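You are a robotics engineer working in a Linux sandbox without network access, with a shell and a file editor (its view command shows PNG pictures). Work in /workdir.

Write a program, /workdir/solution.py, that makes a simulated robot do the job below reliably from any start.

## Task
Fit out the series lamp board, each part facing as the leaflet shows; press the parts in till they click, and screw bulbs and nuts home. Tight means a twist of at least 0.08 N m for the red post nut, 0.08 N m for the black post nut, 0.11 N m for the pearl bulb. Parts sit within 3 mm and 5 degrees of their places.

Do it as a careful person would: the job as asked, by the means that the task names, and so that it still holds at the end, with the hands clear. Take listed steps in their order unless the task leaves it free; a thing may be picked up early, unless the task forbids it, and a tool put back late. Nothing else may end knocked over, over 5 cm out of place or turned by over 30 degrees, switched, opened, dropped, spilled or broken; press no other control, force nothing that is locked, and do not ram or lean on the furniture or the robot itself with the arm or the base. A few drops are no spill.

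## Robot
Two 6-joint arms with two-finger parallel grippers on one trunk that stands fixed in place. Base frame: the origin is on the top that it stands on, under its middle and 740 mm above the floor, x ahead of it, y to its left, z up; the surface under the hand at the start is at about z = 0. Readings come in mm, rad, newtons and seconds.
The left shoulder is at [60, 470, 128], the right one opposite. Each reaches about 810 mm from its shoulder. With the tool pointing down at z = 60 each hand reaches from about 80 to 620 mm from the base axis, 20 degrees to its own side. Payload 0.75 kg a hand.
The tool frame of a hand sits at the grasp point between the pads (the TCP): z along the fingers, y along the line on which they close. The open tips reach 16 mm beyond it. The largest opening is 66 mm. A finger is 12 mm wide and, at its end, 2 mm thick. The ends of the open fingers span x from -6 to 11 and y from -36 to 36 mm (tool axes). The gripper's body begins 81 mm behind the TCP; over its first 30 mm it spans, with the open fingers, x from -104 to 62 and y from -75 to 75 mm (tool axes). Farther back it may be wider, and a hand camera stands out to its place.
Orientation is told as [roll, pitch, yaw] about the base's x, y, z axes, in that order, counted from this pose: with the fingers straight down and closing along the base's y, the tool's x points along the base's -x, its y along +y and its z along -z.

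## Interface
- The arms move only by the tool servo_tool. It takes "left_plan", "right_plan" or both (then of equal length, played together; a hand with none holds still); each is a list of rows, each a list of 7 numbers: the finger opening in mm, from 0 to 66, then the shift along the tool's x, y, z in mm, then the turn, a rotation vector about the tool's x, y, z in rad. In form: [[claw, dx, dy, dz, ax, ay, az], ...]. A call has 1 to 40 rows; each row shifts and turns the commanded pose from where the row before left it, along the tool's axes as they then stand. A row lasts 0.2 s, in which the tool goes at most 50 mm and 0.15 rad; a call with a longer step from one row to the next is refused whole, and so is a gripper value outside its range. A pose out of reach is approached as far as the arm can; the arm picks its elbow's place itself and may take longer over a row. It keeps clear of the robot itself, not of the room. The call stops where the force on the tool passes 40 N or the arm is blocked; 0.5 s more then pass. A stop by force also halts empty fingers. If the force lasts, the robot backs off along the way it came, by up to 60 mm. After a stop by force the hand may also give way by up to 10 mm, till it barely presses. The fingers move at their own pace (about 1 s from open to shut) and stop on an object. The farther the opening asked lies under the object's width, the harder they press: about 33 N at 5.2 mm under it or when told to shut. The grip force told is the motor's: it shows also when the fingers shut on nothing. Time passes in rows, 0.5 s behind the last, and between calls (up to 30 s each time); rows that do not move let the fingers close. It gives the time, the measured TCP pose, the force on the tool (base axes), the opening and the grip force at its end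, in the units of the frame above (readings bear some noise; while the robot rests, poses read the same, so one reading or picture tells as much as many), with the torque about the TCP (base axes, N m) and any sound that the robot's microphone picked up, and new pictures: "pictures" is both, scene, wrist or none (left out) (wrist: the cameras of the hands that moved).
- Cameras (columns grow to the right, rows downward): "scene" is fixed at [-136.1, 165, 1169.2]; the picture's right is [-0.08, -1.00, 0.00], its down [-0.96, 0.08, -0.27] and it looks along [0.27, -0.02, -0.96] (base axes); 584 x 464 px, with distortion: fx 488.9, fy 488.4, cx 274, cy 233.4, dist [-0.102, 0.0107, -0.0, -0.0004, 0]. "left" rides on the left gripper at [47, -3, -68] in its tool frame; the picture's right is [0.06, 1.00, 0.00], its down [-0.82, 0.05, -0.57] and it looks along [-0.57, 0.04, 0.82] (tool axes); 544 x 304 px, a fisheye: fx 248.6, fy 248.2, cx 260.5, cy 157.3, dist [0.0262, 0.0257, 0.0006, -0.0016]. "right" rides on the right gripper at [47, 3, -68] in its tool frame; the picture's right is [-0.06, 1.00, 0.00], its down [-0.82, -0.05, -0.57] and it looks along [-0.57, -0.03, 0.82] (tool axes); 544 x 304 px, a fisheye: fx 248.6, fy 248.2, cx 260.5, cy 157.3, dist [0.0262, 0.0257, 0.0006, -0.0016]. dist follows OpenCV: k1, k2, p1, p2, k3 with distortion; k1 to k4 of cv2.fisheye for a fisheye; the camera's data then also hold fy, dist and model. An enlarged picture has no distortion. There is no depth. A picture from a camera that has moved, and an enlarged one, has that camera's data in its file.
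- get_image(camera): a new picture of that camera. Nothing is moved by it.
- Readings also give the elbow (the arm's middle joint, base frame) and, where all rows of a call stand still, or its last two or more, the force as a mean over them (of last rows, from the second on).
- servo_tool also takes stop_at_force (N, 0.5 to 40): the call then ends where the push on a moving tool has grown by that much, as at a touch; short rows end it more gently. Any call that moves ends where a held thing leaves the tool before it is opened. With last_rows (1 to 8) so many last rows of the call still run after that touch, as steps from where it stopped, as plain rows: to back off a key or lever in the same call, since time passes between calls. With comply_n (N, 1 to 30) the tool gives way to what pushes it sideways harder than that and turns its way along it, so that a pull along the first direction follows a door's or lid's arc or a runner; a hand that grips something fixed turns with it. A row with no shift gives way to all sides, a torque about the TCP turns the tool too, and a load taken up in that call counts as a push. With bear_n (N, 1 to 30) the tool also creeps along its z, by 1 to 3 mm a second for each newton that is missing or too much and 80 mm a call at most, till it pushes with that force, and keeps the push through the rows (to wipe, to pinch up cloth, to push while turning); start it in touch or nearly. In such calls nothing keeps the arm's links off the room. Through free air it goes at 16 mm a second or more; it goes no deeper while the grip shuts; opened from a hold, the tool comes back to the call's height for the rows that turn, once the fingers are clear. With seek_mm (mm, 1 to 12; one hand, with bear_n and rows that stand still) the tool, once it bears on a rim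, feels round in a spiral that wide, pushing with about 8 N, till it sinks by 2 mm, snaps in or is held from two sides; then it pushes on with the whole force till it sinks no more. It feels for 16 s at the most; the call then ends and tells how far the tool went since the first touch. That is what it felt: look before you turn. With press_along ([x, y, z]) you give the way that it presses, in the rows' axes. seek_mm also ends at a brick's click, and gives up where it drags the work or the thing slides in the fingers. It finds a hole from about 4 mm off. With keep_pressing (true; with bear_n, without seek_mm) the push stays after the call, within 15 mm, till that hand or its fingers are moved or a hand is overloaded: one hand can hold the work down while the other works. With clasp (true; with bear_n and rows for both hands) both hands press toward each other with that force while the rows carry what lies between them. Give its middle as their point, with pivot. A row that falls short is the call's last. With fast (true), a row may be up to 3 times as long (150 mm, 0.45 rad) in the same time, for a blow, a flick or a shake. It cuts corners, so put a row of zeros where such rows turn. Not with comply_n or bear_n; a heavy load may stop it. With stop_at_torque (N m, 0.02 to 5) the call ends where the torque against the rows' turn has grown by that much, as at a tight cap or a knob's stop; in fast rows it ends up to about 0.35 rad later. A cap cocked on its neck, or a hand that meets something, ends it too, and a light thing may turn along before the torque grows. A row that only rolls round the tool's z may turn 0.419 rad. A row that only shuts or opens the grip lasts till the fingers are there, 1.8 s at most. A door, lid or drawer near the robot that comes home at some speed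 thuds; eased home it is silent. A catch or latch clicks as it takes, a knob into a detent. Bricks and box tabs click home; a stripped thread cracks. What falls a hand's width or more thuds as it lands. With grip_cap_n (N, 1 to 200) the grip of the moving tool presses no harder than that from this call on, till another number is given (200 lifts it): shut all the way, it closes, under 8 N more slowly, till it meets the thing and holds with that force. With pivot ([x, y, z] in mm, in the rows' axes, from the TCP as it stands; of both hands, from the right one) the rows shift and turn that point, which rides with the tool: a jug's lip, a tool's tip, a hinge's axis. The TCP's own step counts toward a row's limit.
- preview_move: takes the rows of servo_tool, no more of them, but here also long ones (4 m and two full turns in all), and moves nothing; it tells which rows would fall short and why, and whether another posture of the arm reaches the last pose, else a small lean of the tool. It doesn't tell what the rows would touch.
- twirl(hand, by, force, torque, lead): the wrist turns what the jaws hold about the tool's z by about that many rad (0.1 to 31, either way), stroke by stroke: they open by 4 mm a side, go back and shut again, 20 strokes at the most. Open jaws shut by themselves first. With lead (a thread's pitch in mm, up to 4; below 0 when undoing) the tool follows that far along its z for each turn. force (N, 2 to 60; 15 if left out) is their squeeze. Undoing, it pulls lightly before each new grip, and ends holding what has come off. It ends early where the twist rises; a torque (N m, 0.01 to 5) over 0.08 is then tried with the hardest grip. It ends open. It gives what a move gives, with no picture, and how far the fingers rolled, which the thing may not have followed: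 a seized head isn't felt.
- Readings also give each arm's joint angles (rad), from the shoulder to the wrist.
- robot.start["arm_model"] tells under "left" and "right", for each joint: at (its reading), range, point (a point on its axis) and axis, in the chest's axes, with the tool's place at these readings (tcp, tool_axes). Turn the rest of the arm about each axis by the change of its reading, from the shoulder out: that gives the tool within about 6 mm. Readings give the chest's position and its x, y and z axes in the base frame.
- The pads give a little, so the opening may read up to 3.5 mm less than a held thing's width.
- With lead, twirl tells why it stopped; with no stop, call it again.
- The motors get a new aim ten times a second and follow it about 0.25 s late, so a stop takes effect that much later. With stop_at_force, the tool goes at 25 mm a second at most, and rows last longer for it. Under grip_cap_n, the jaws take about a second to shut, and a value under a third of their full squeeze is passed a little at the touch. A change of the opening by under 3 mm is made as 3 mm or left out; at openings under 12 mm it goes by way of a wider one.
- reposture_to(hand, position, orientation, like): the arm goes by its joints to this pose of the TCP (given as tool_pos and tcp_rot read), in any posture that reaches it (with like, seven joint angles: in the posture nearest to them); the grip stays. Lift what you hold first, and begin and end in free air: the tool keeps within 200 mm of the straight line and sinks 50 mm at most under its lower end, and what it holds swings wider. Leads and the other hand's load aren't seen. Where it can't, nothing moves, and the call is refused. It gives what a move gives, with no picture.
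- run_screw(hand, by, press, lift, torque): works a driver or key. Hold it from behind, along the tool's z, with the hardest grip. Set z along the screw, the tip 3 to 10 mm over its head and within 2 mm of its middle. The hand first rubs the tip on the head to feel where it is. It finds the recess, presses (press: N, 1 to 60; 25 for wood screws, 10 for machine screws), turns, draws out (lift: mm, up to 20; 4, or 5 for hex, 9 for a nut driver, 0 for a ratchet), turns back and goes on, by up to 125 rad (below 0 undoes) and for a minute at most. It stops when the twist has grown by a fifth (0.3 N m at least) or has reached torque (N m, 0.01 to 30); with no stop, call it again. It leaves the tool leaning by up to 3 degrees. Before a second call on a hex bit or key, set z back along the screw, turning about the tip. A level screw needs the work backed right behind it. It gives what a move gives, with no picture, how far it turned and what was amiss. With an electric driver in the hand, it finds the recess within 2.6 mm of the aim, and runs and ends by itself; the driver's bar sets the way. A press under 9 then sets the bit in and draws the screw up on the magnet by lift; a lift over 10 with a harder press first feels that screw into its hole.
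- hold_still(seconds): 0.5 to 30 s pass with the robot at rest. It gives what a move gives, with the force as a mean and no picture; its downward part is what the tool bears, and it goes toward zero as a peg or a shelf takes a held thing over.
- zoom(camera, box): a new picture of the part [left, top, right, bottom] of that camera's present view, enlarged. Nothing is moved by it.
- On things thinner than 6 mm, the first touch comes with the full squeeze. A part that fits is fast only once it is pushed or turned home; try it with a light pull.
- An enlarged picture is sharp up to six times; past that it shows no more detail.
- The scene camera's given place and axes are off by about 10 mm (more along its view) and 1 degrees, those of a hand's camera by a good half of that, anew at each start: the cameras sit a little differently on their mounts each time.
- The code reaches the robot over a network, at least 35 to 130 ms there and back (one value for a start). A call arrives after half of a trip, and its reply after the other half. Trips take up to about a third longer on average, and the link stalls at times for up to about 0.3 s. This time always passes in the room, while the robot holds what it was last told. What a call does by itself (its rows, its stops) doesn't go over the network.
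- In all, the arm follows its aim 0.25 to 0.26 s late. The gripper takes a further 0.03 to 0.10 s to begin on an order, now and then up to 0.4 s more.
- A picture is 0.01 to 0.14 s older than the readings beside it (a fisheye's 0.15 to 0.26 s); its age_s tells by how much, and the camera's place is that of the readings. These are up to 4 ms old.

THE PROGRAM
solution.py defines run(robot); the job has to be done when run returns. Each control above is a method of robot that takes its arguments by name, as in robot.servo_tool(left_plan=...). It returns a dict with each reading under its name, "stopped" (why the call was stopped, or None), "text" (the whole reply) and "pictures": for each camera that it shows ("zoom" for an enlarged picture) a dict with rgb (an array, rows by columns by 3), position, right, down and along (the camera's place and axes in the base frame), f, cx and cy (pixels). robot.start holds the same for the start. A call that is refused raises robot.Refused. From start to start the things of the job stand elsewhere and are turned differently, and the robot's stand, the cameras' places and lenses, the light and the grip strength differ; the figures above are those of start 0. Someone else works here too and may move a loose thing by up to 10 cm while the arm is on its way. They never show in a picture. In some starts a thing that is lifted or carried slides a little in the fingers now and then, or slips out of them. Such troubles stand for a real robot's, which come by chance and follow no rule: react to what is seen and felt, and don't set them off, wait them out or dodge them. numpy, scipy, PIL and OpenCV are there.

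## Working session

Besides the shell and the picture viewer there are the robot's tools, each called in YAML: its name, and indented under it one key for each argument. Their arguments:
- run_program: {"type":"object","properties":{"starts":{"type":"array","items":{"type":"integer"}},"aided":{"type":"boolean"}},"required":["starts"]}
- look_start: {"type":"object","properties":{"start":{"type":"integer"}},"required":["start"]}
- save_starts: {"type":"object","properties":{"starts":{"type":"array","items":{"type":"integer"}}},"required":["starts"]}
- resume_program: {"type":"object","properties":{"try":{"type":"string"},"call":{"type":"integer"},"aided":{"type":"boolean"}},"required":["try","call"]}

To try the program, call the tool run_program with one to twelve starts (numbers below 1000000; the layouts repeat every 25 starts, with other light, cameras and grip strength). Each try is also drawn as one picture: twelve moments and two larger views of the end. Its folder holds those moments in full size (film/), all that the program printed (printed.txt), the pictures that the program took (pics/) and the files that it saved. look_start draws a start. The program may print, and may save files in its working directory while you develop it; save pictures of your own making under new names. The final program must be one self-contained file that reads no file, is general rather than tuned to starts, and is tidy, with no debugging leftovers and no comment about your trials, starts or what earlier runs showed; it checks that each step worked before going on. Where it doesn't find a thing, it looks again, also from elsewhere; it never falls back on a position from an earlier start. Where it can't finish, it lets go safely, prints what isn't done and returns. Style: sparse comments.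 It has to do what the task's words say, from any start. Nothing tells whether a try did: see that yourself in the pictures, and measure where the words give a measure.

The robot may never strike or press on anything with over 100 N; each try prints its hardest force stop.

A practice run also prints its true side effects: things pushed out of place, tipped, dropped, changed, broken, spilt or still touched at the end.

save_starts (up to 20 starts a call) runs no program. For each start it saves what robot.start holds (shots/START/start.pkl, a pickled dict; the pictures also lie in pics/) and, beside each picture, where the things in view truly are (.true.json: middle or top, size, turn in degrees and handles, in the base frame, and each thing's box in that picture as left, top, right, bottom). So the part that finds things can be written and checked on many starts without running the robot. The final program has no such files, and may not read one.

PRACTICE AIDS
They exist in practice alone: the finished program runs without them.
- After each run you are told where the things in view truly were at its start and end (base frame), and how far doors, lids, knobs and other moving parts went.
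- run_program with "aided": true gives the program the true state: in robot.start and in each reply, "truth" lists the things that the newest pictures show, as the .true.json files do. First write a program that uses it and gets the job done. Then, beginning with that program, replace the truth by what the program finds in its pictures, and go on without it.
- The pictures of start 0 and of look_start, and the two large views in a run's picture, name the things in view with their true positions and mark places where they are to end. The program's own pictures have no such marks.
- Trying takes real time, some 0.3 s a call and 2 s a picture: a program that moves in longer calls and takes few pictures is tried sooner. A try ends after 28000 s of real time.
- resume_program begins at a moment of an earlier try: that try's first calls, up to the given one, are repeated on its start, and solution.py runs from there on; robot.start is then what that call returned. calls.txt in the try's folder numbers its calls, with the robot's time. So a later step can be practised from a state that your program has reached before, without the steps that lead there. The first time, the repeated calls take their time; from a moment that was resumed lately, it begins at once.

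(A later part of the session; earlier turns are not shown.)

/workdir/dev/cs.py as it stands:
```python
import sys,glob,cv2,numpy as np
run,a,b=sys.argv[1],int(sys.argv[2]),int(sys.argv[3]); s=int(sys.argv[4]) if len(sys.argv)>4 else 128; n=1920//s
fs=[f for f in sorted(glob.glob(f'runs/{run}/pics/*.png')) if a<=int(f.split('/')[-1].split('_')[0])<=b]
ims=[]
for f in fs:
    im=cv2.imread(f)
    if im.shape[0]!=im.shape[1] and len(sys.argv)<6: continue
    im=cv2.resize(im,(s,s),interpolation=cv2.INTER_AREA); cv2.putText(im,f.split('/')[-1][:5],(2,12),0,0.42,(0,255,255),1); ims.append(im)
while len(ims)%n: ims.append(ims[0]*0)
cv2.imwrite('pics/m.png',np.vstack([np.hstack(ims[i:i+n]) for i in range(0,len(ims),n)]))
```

View /workdir/pics/cs045_23b.png

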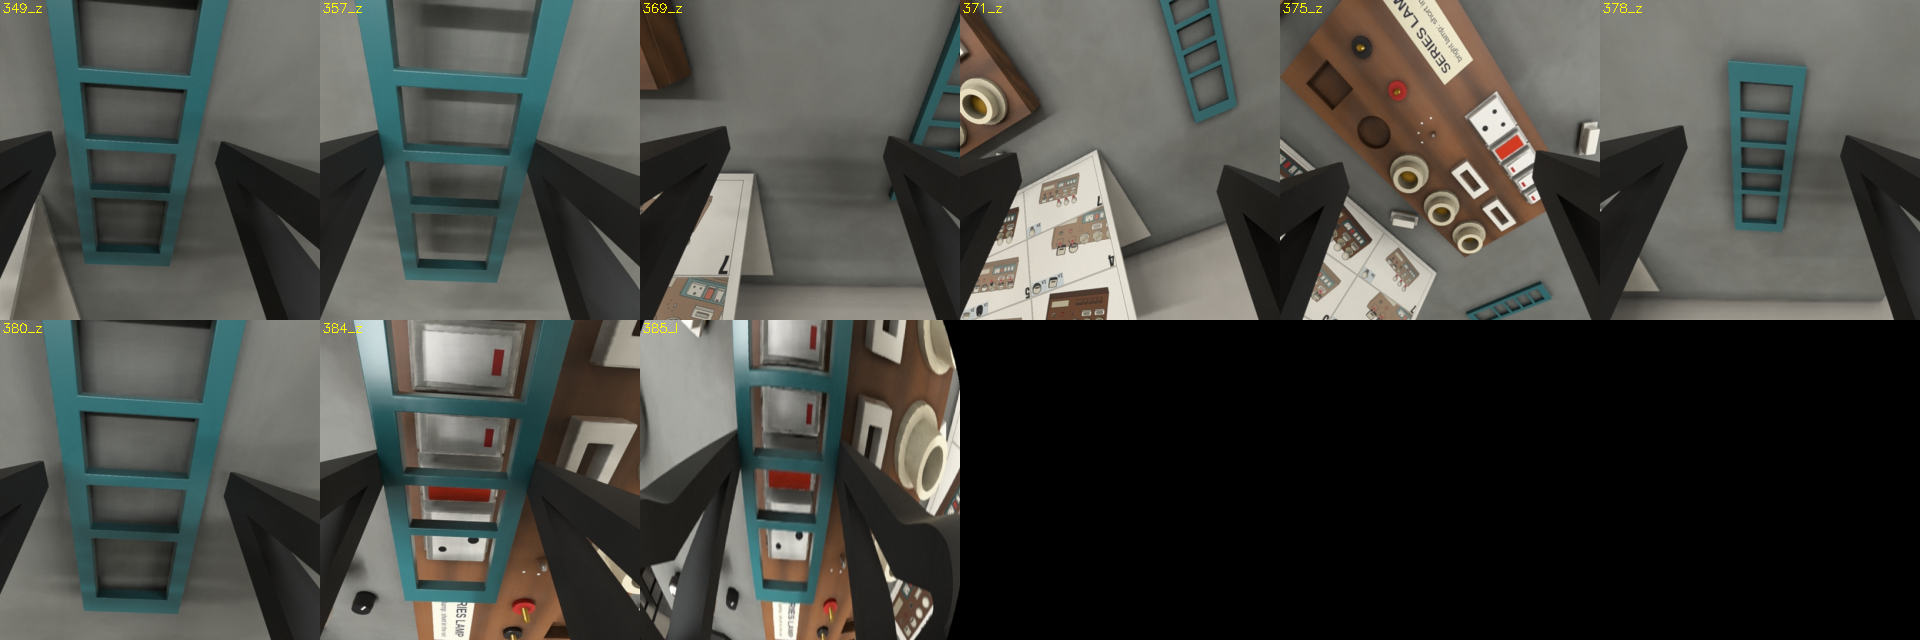

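View /workdir/pics/cs045_grp_a.png

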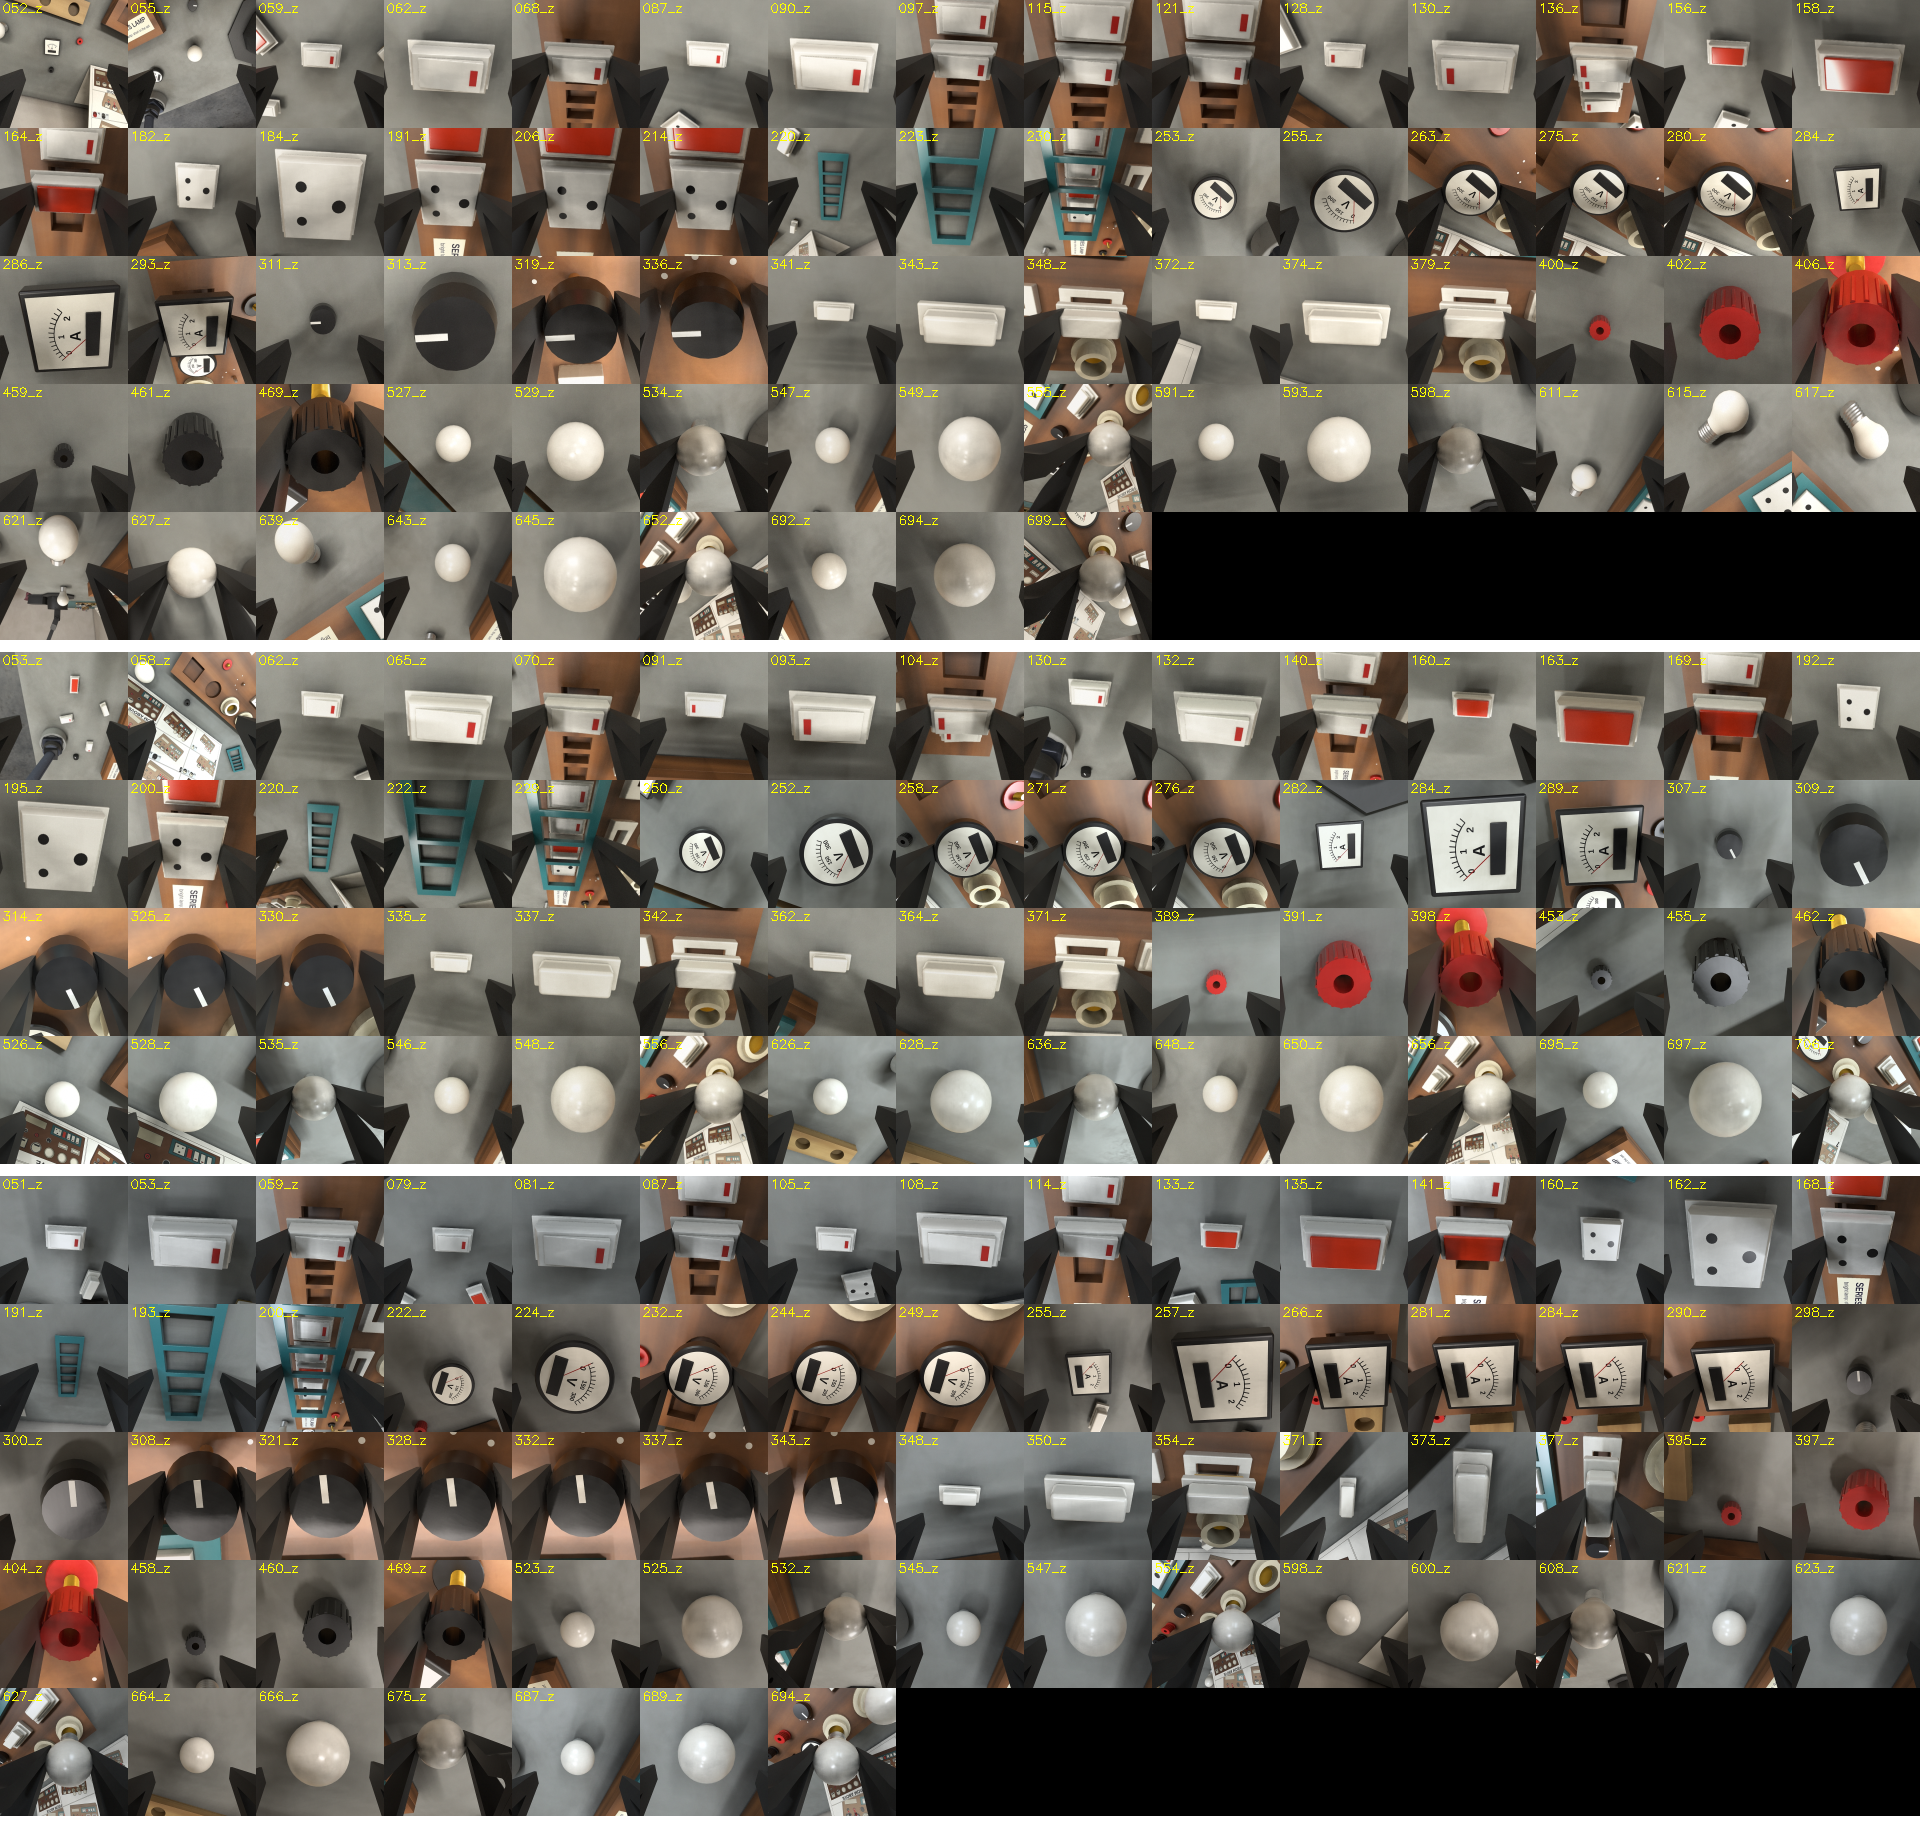

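View /workdir/pics/cs045_grp_b.png

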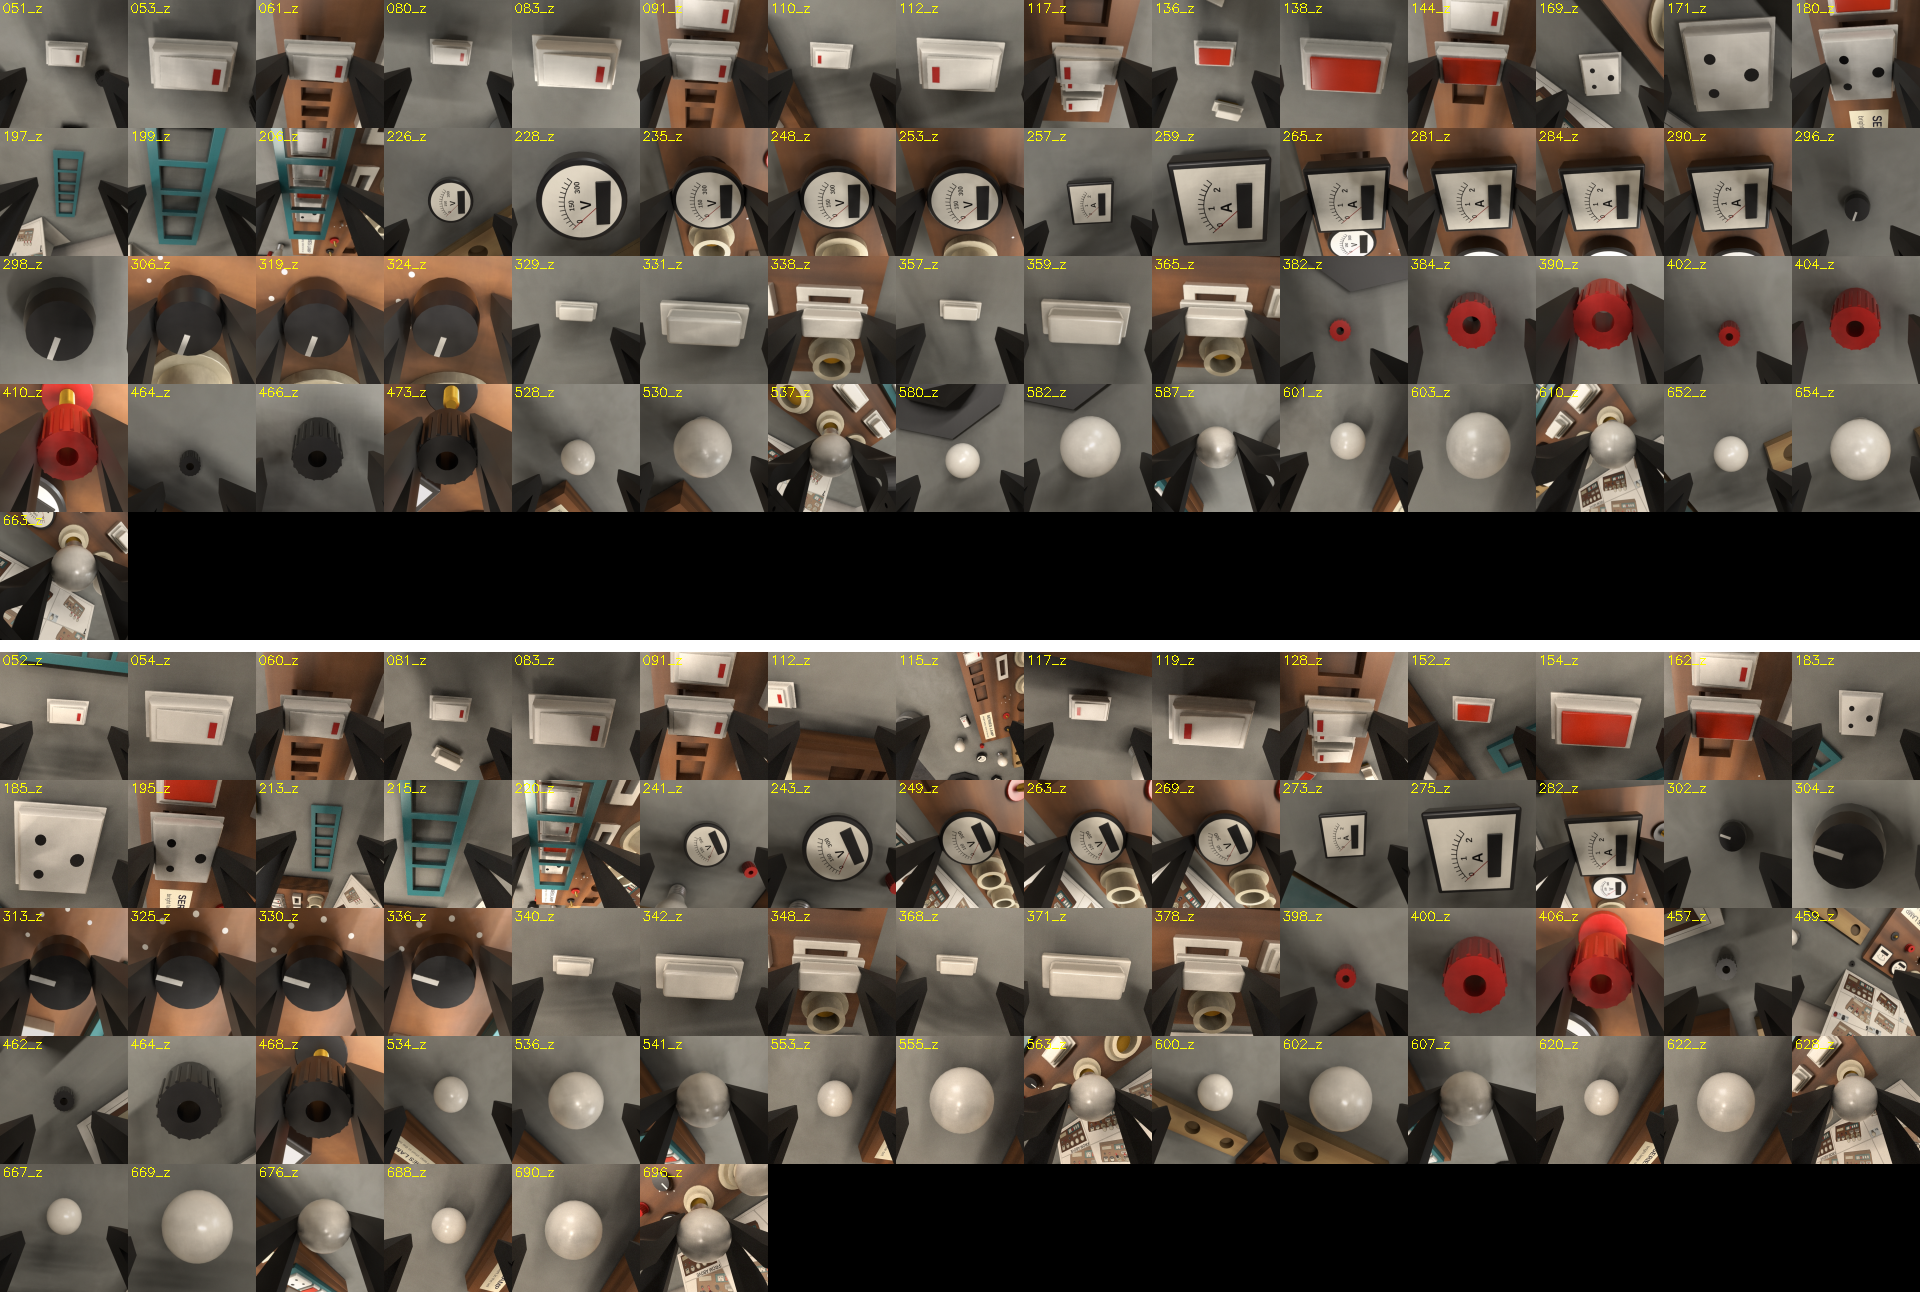

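View /workdir/pics/cs045_grp_c.png

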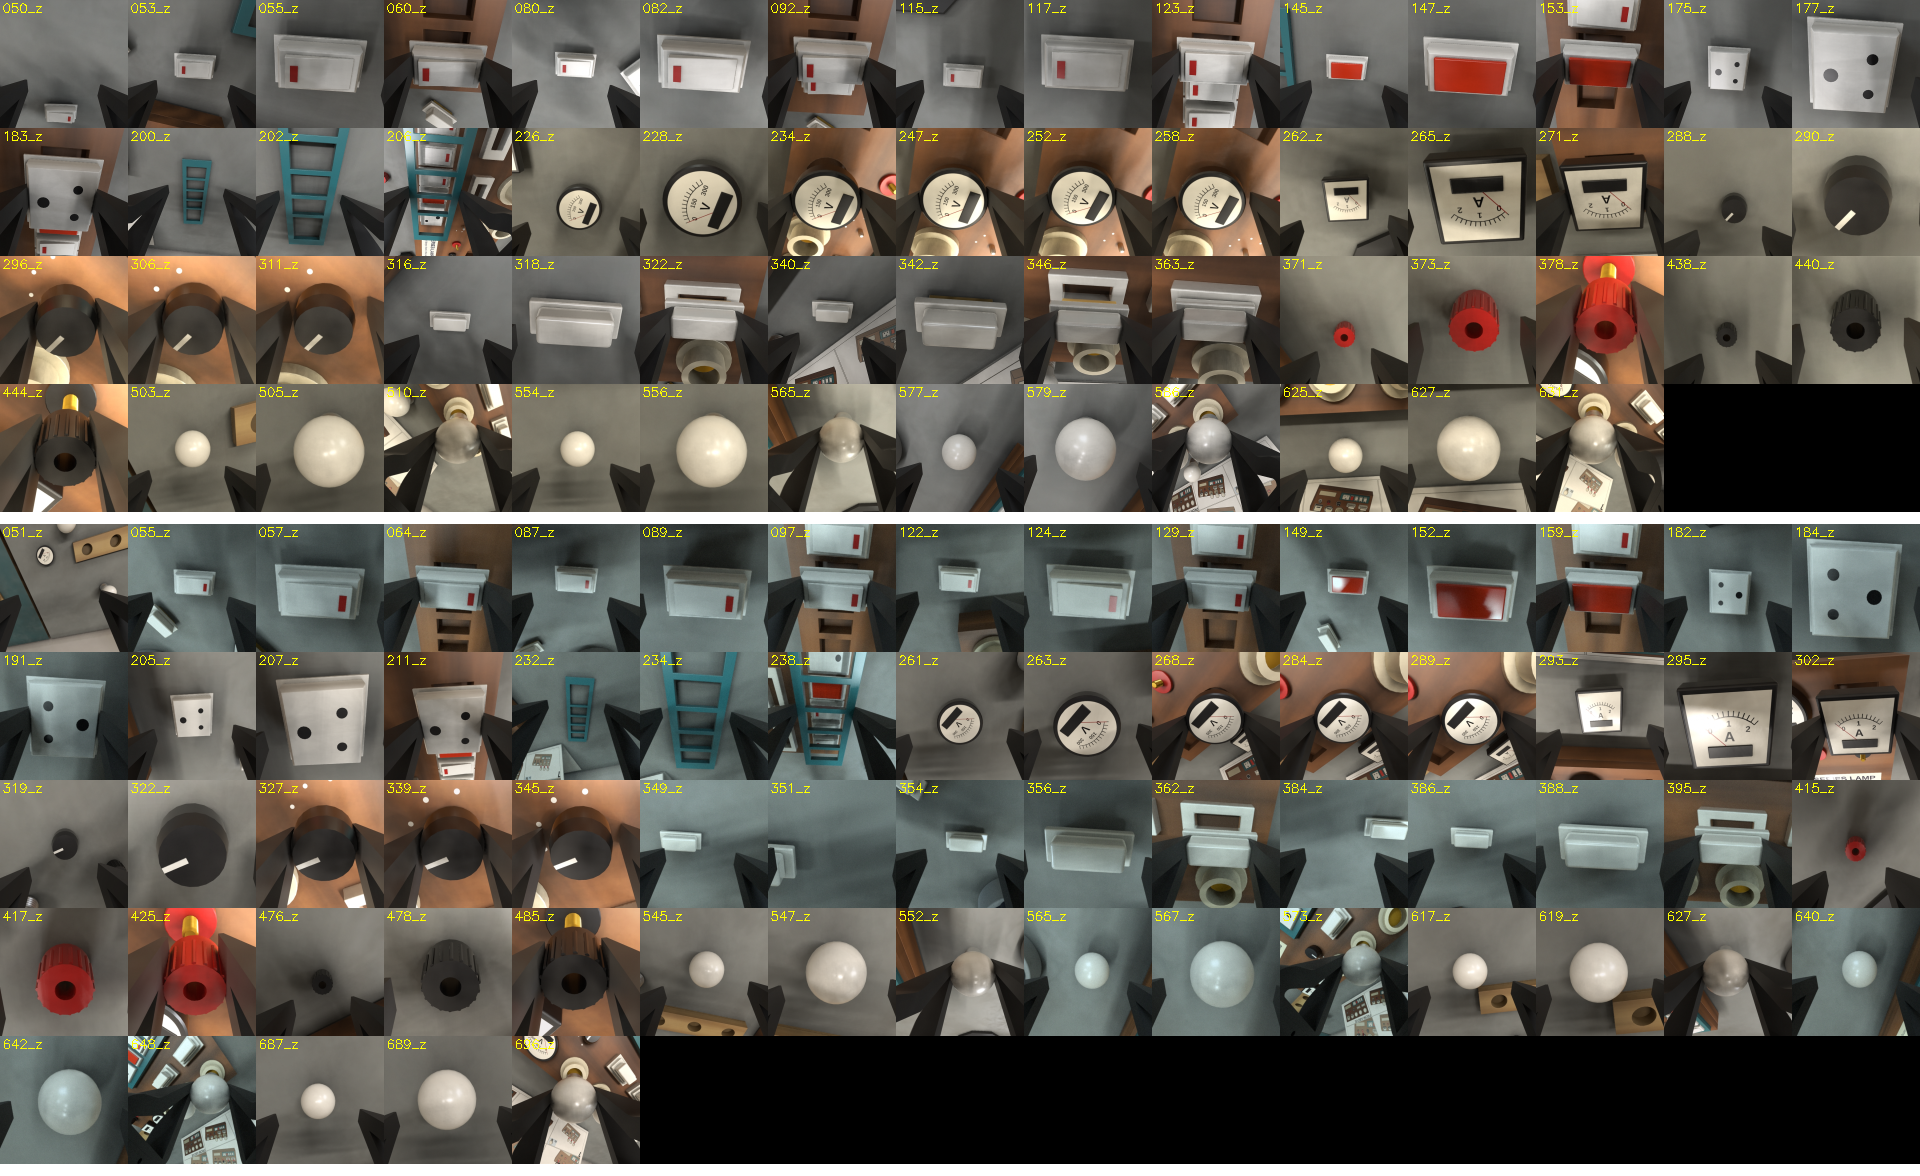

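```bash
cd /workdir && python3 - <<'E'
import glob
for s in (23,):
    L=[l.split() for l in open(f'runs/045_start{s}/calls.txt')]
    z=[l for l in L if l[3] in('zoom','get_image')]
    fs=sorted(glob.glob(f'runs/045_start{s}/pics/*.png'),key=lambda f:int(f.split('/')[-1].split('_')[0]))
    print(len(z),len(fs))
    off=len(fs)-len(z)
    for f,l in zip(fs[off:],z):
        n=int(f.split('/')[-1].split('_')[0])
        if 320<=n<=390: print(f.split('/')[-1],l)
E
sed -n 300,337p runs/045_start23/calls.txt
```

```text
163 166
324_zoom.png ['278', '772.2', 's', 'zoom']
326_zoom.png ['280', '773.9', 's', 'zoom']
332_zoom.png ['286', '790.4', 's', 'zoom']
333_left.png ['287', '790.6', 's', 'get_image']
349_zoom.png ['303', '811.2', 's', 'zoom']
357_zoom.png ['310', '823.4', 's', 'zoom']
369_zoom.png ['322', '836.7', 's', 'zoom']
371_zoom.png ['324', '841.3', 's', 'zoom']
375_zoom.png ['327', '856.3', 's', 'zoom']
378_zoom.png ['330', '867.3', 's', 'zoom']
380_zoom.png ['332', '870.0', 's', 'zoom']
384_zoom.png ['336', '881.5', 's', 'zoom']
385_left.png ['337', '881.7', 's', 'get_image']
300 804.4 s servo_tool
301 805.8 s servo_tool
302 811.0 s servo_tool
303 811.2 s zoom
304 812.5 s servo_tool
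305 813.4 s servo_tool
306 814.4 s servo_tool
307 815.4 s servo_tool
308 816.9 s servo_tool
309 823.3 s servo_tool
310 823.4 s zoom
311 824.6 s servo_tool
312 825.6 s servo_tool
313 826.6 s servo_tool
314 827.6 s servo_tool
315 828.5 s servo_tool
316 829.5 s servo_tool
317 830.5 s servo_tool
318 831.3 s reposture_to
319 832.2 s servo_tool
320 833.6 s servo_tool
321 836.6 s servo_tool
322 836.7 s zoom
323 841.2 s servo_tool
324 841.3 s zoom
325 849.0 s servo_tool
326 856.2 s servo_tool
327 856.3 s zoom
328 863.7 s servo_tool
329 867.3 s servo_tool
330 867.3 s zoom
331 870.0 s servo_tool
332 870.0 s zoom
333 871.3 s servo_tool
334 872.8 s servo_tool
335 881.4 s servo_tool
336 881.5 s zoom
337 881.7 s get_image
```

```bash
cd /workdir && python3 - <<'E'
import glob
s=20
L=[l.split() for l in open(f'runs/045_start{s}/calls.txt')]
z=[l for l in L if l[3] in('zoom','get_image')]
fs=sorted(glob.glob(f'runs/045_start{s}/pics/*.png'),key=lambda f:int(f.split('/')[-1].split('_')[0]))
off=len(fs)-len(z)
idx=[]
for f,l in zip(fs[off:],z):
    n=int(f.split('/')[-1].split('_')[0])
    if 585<=n<=655: print(f.split('/')[-1],l); idx.append(int(l[0]))
print(';'.join(' '.join(l) for l in L[idx[0]-1:idx[5]]))
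E
python3 dev/cs.py 045_start20 585 655 320 all && cp pics/m.png pics/cs045_20b.png; md5sum solution.py runs/045_start20/solution.py
```

```text
591_zoom.png ['538', '955.0', 's', 'zoom']
593_zoom.png ['540', '956.8', 's', 'zoom']
598_zoom.png ['545', '972.9', 's', 'zoom']
611_zoom.png ['558', '998.9', 's', 'zoom']
615_zoom.png ['561', '1016.2', 's', 'zoom']
617_zoom.png ['563', '1023.5', 's', 'zoom']
621_zoom.png ['567', '1043.2', 's', 'zoom']
627_zoom.png ['573', '1056.0', 's', 'zoom']
639_zoom.png ['584', '1078.8', 's', 'zoom']
643_zoom.png ['588', '1098.8', 's', 'zoom']
645_zoom.png ['590', '1100.7', 's', 'zoom']
652_zoom.png ['597', '1113.6', 's', 'zoom']
653_left.png ['598', '1113.9', 's', 'get_image']
538 955.0 s zoom;539 956.7 s servo_tool;540 956.8 s zoom;541 958.4 s servo_tool;542 959.6 s servo_tool;543 968.3 s servo_tool;544 972.7 s servo_tool;545 972.9 s zoom;546 974.2 s servo_tool;547 975.2 s servo_tool;548 976.2 s servo_tool;549 977.2 s servo_tool;550 978.2 s servo_tool;551 979.2 s servo_tool;552 980.2 s servo_tool;553 981.0 s reposture_to;554 982.3 s servo_tool;555 983.7 s servo_tool;556 992.3 s servo_tool;557 998.7 s servo_tool;558 998.9 s zoom;559 1008.6 s servo_tool;560 1016.1 s servo_tool;561 1016.2 s zoom;562 1023.4 s servo_tool;563 1023.5 s zoom
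834bfa5036f4295ecd1a994354dad35d  solution.py
834bfa5036f4295ecd1a994354dad35d  runs/045_start20/solution.py
```

View /workdir/pics/cs045_20b.png

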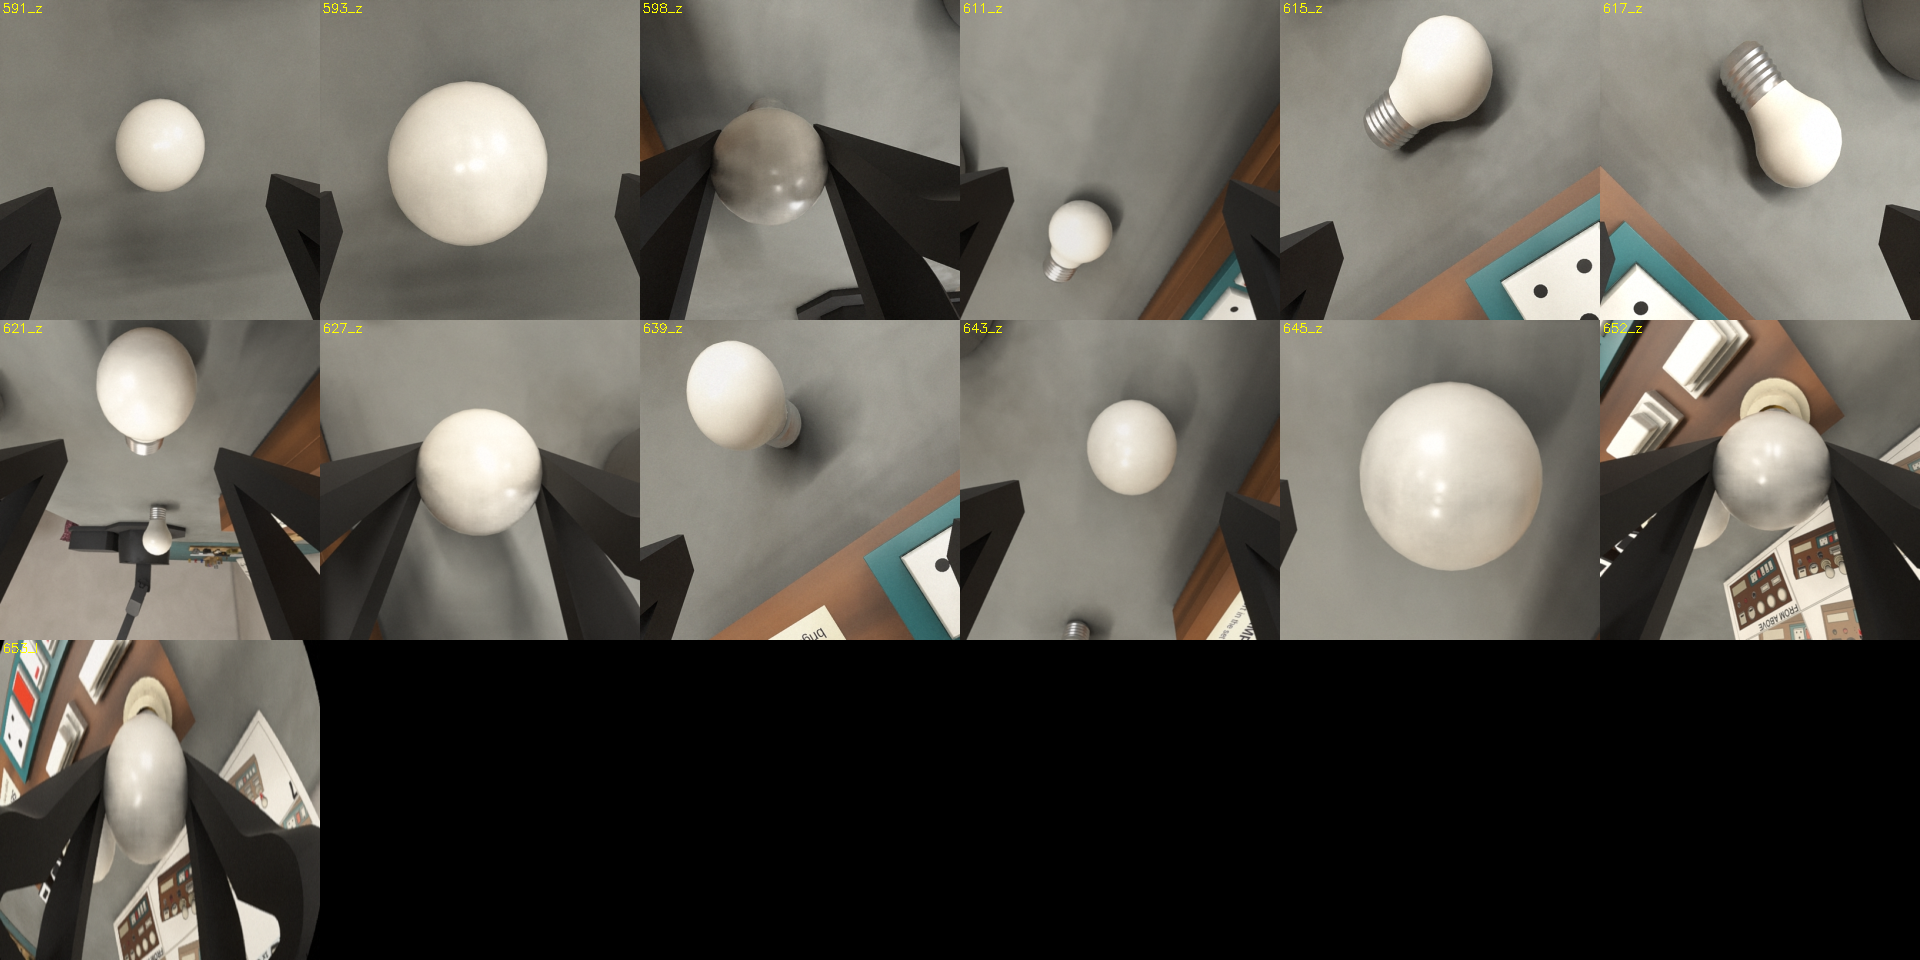

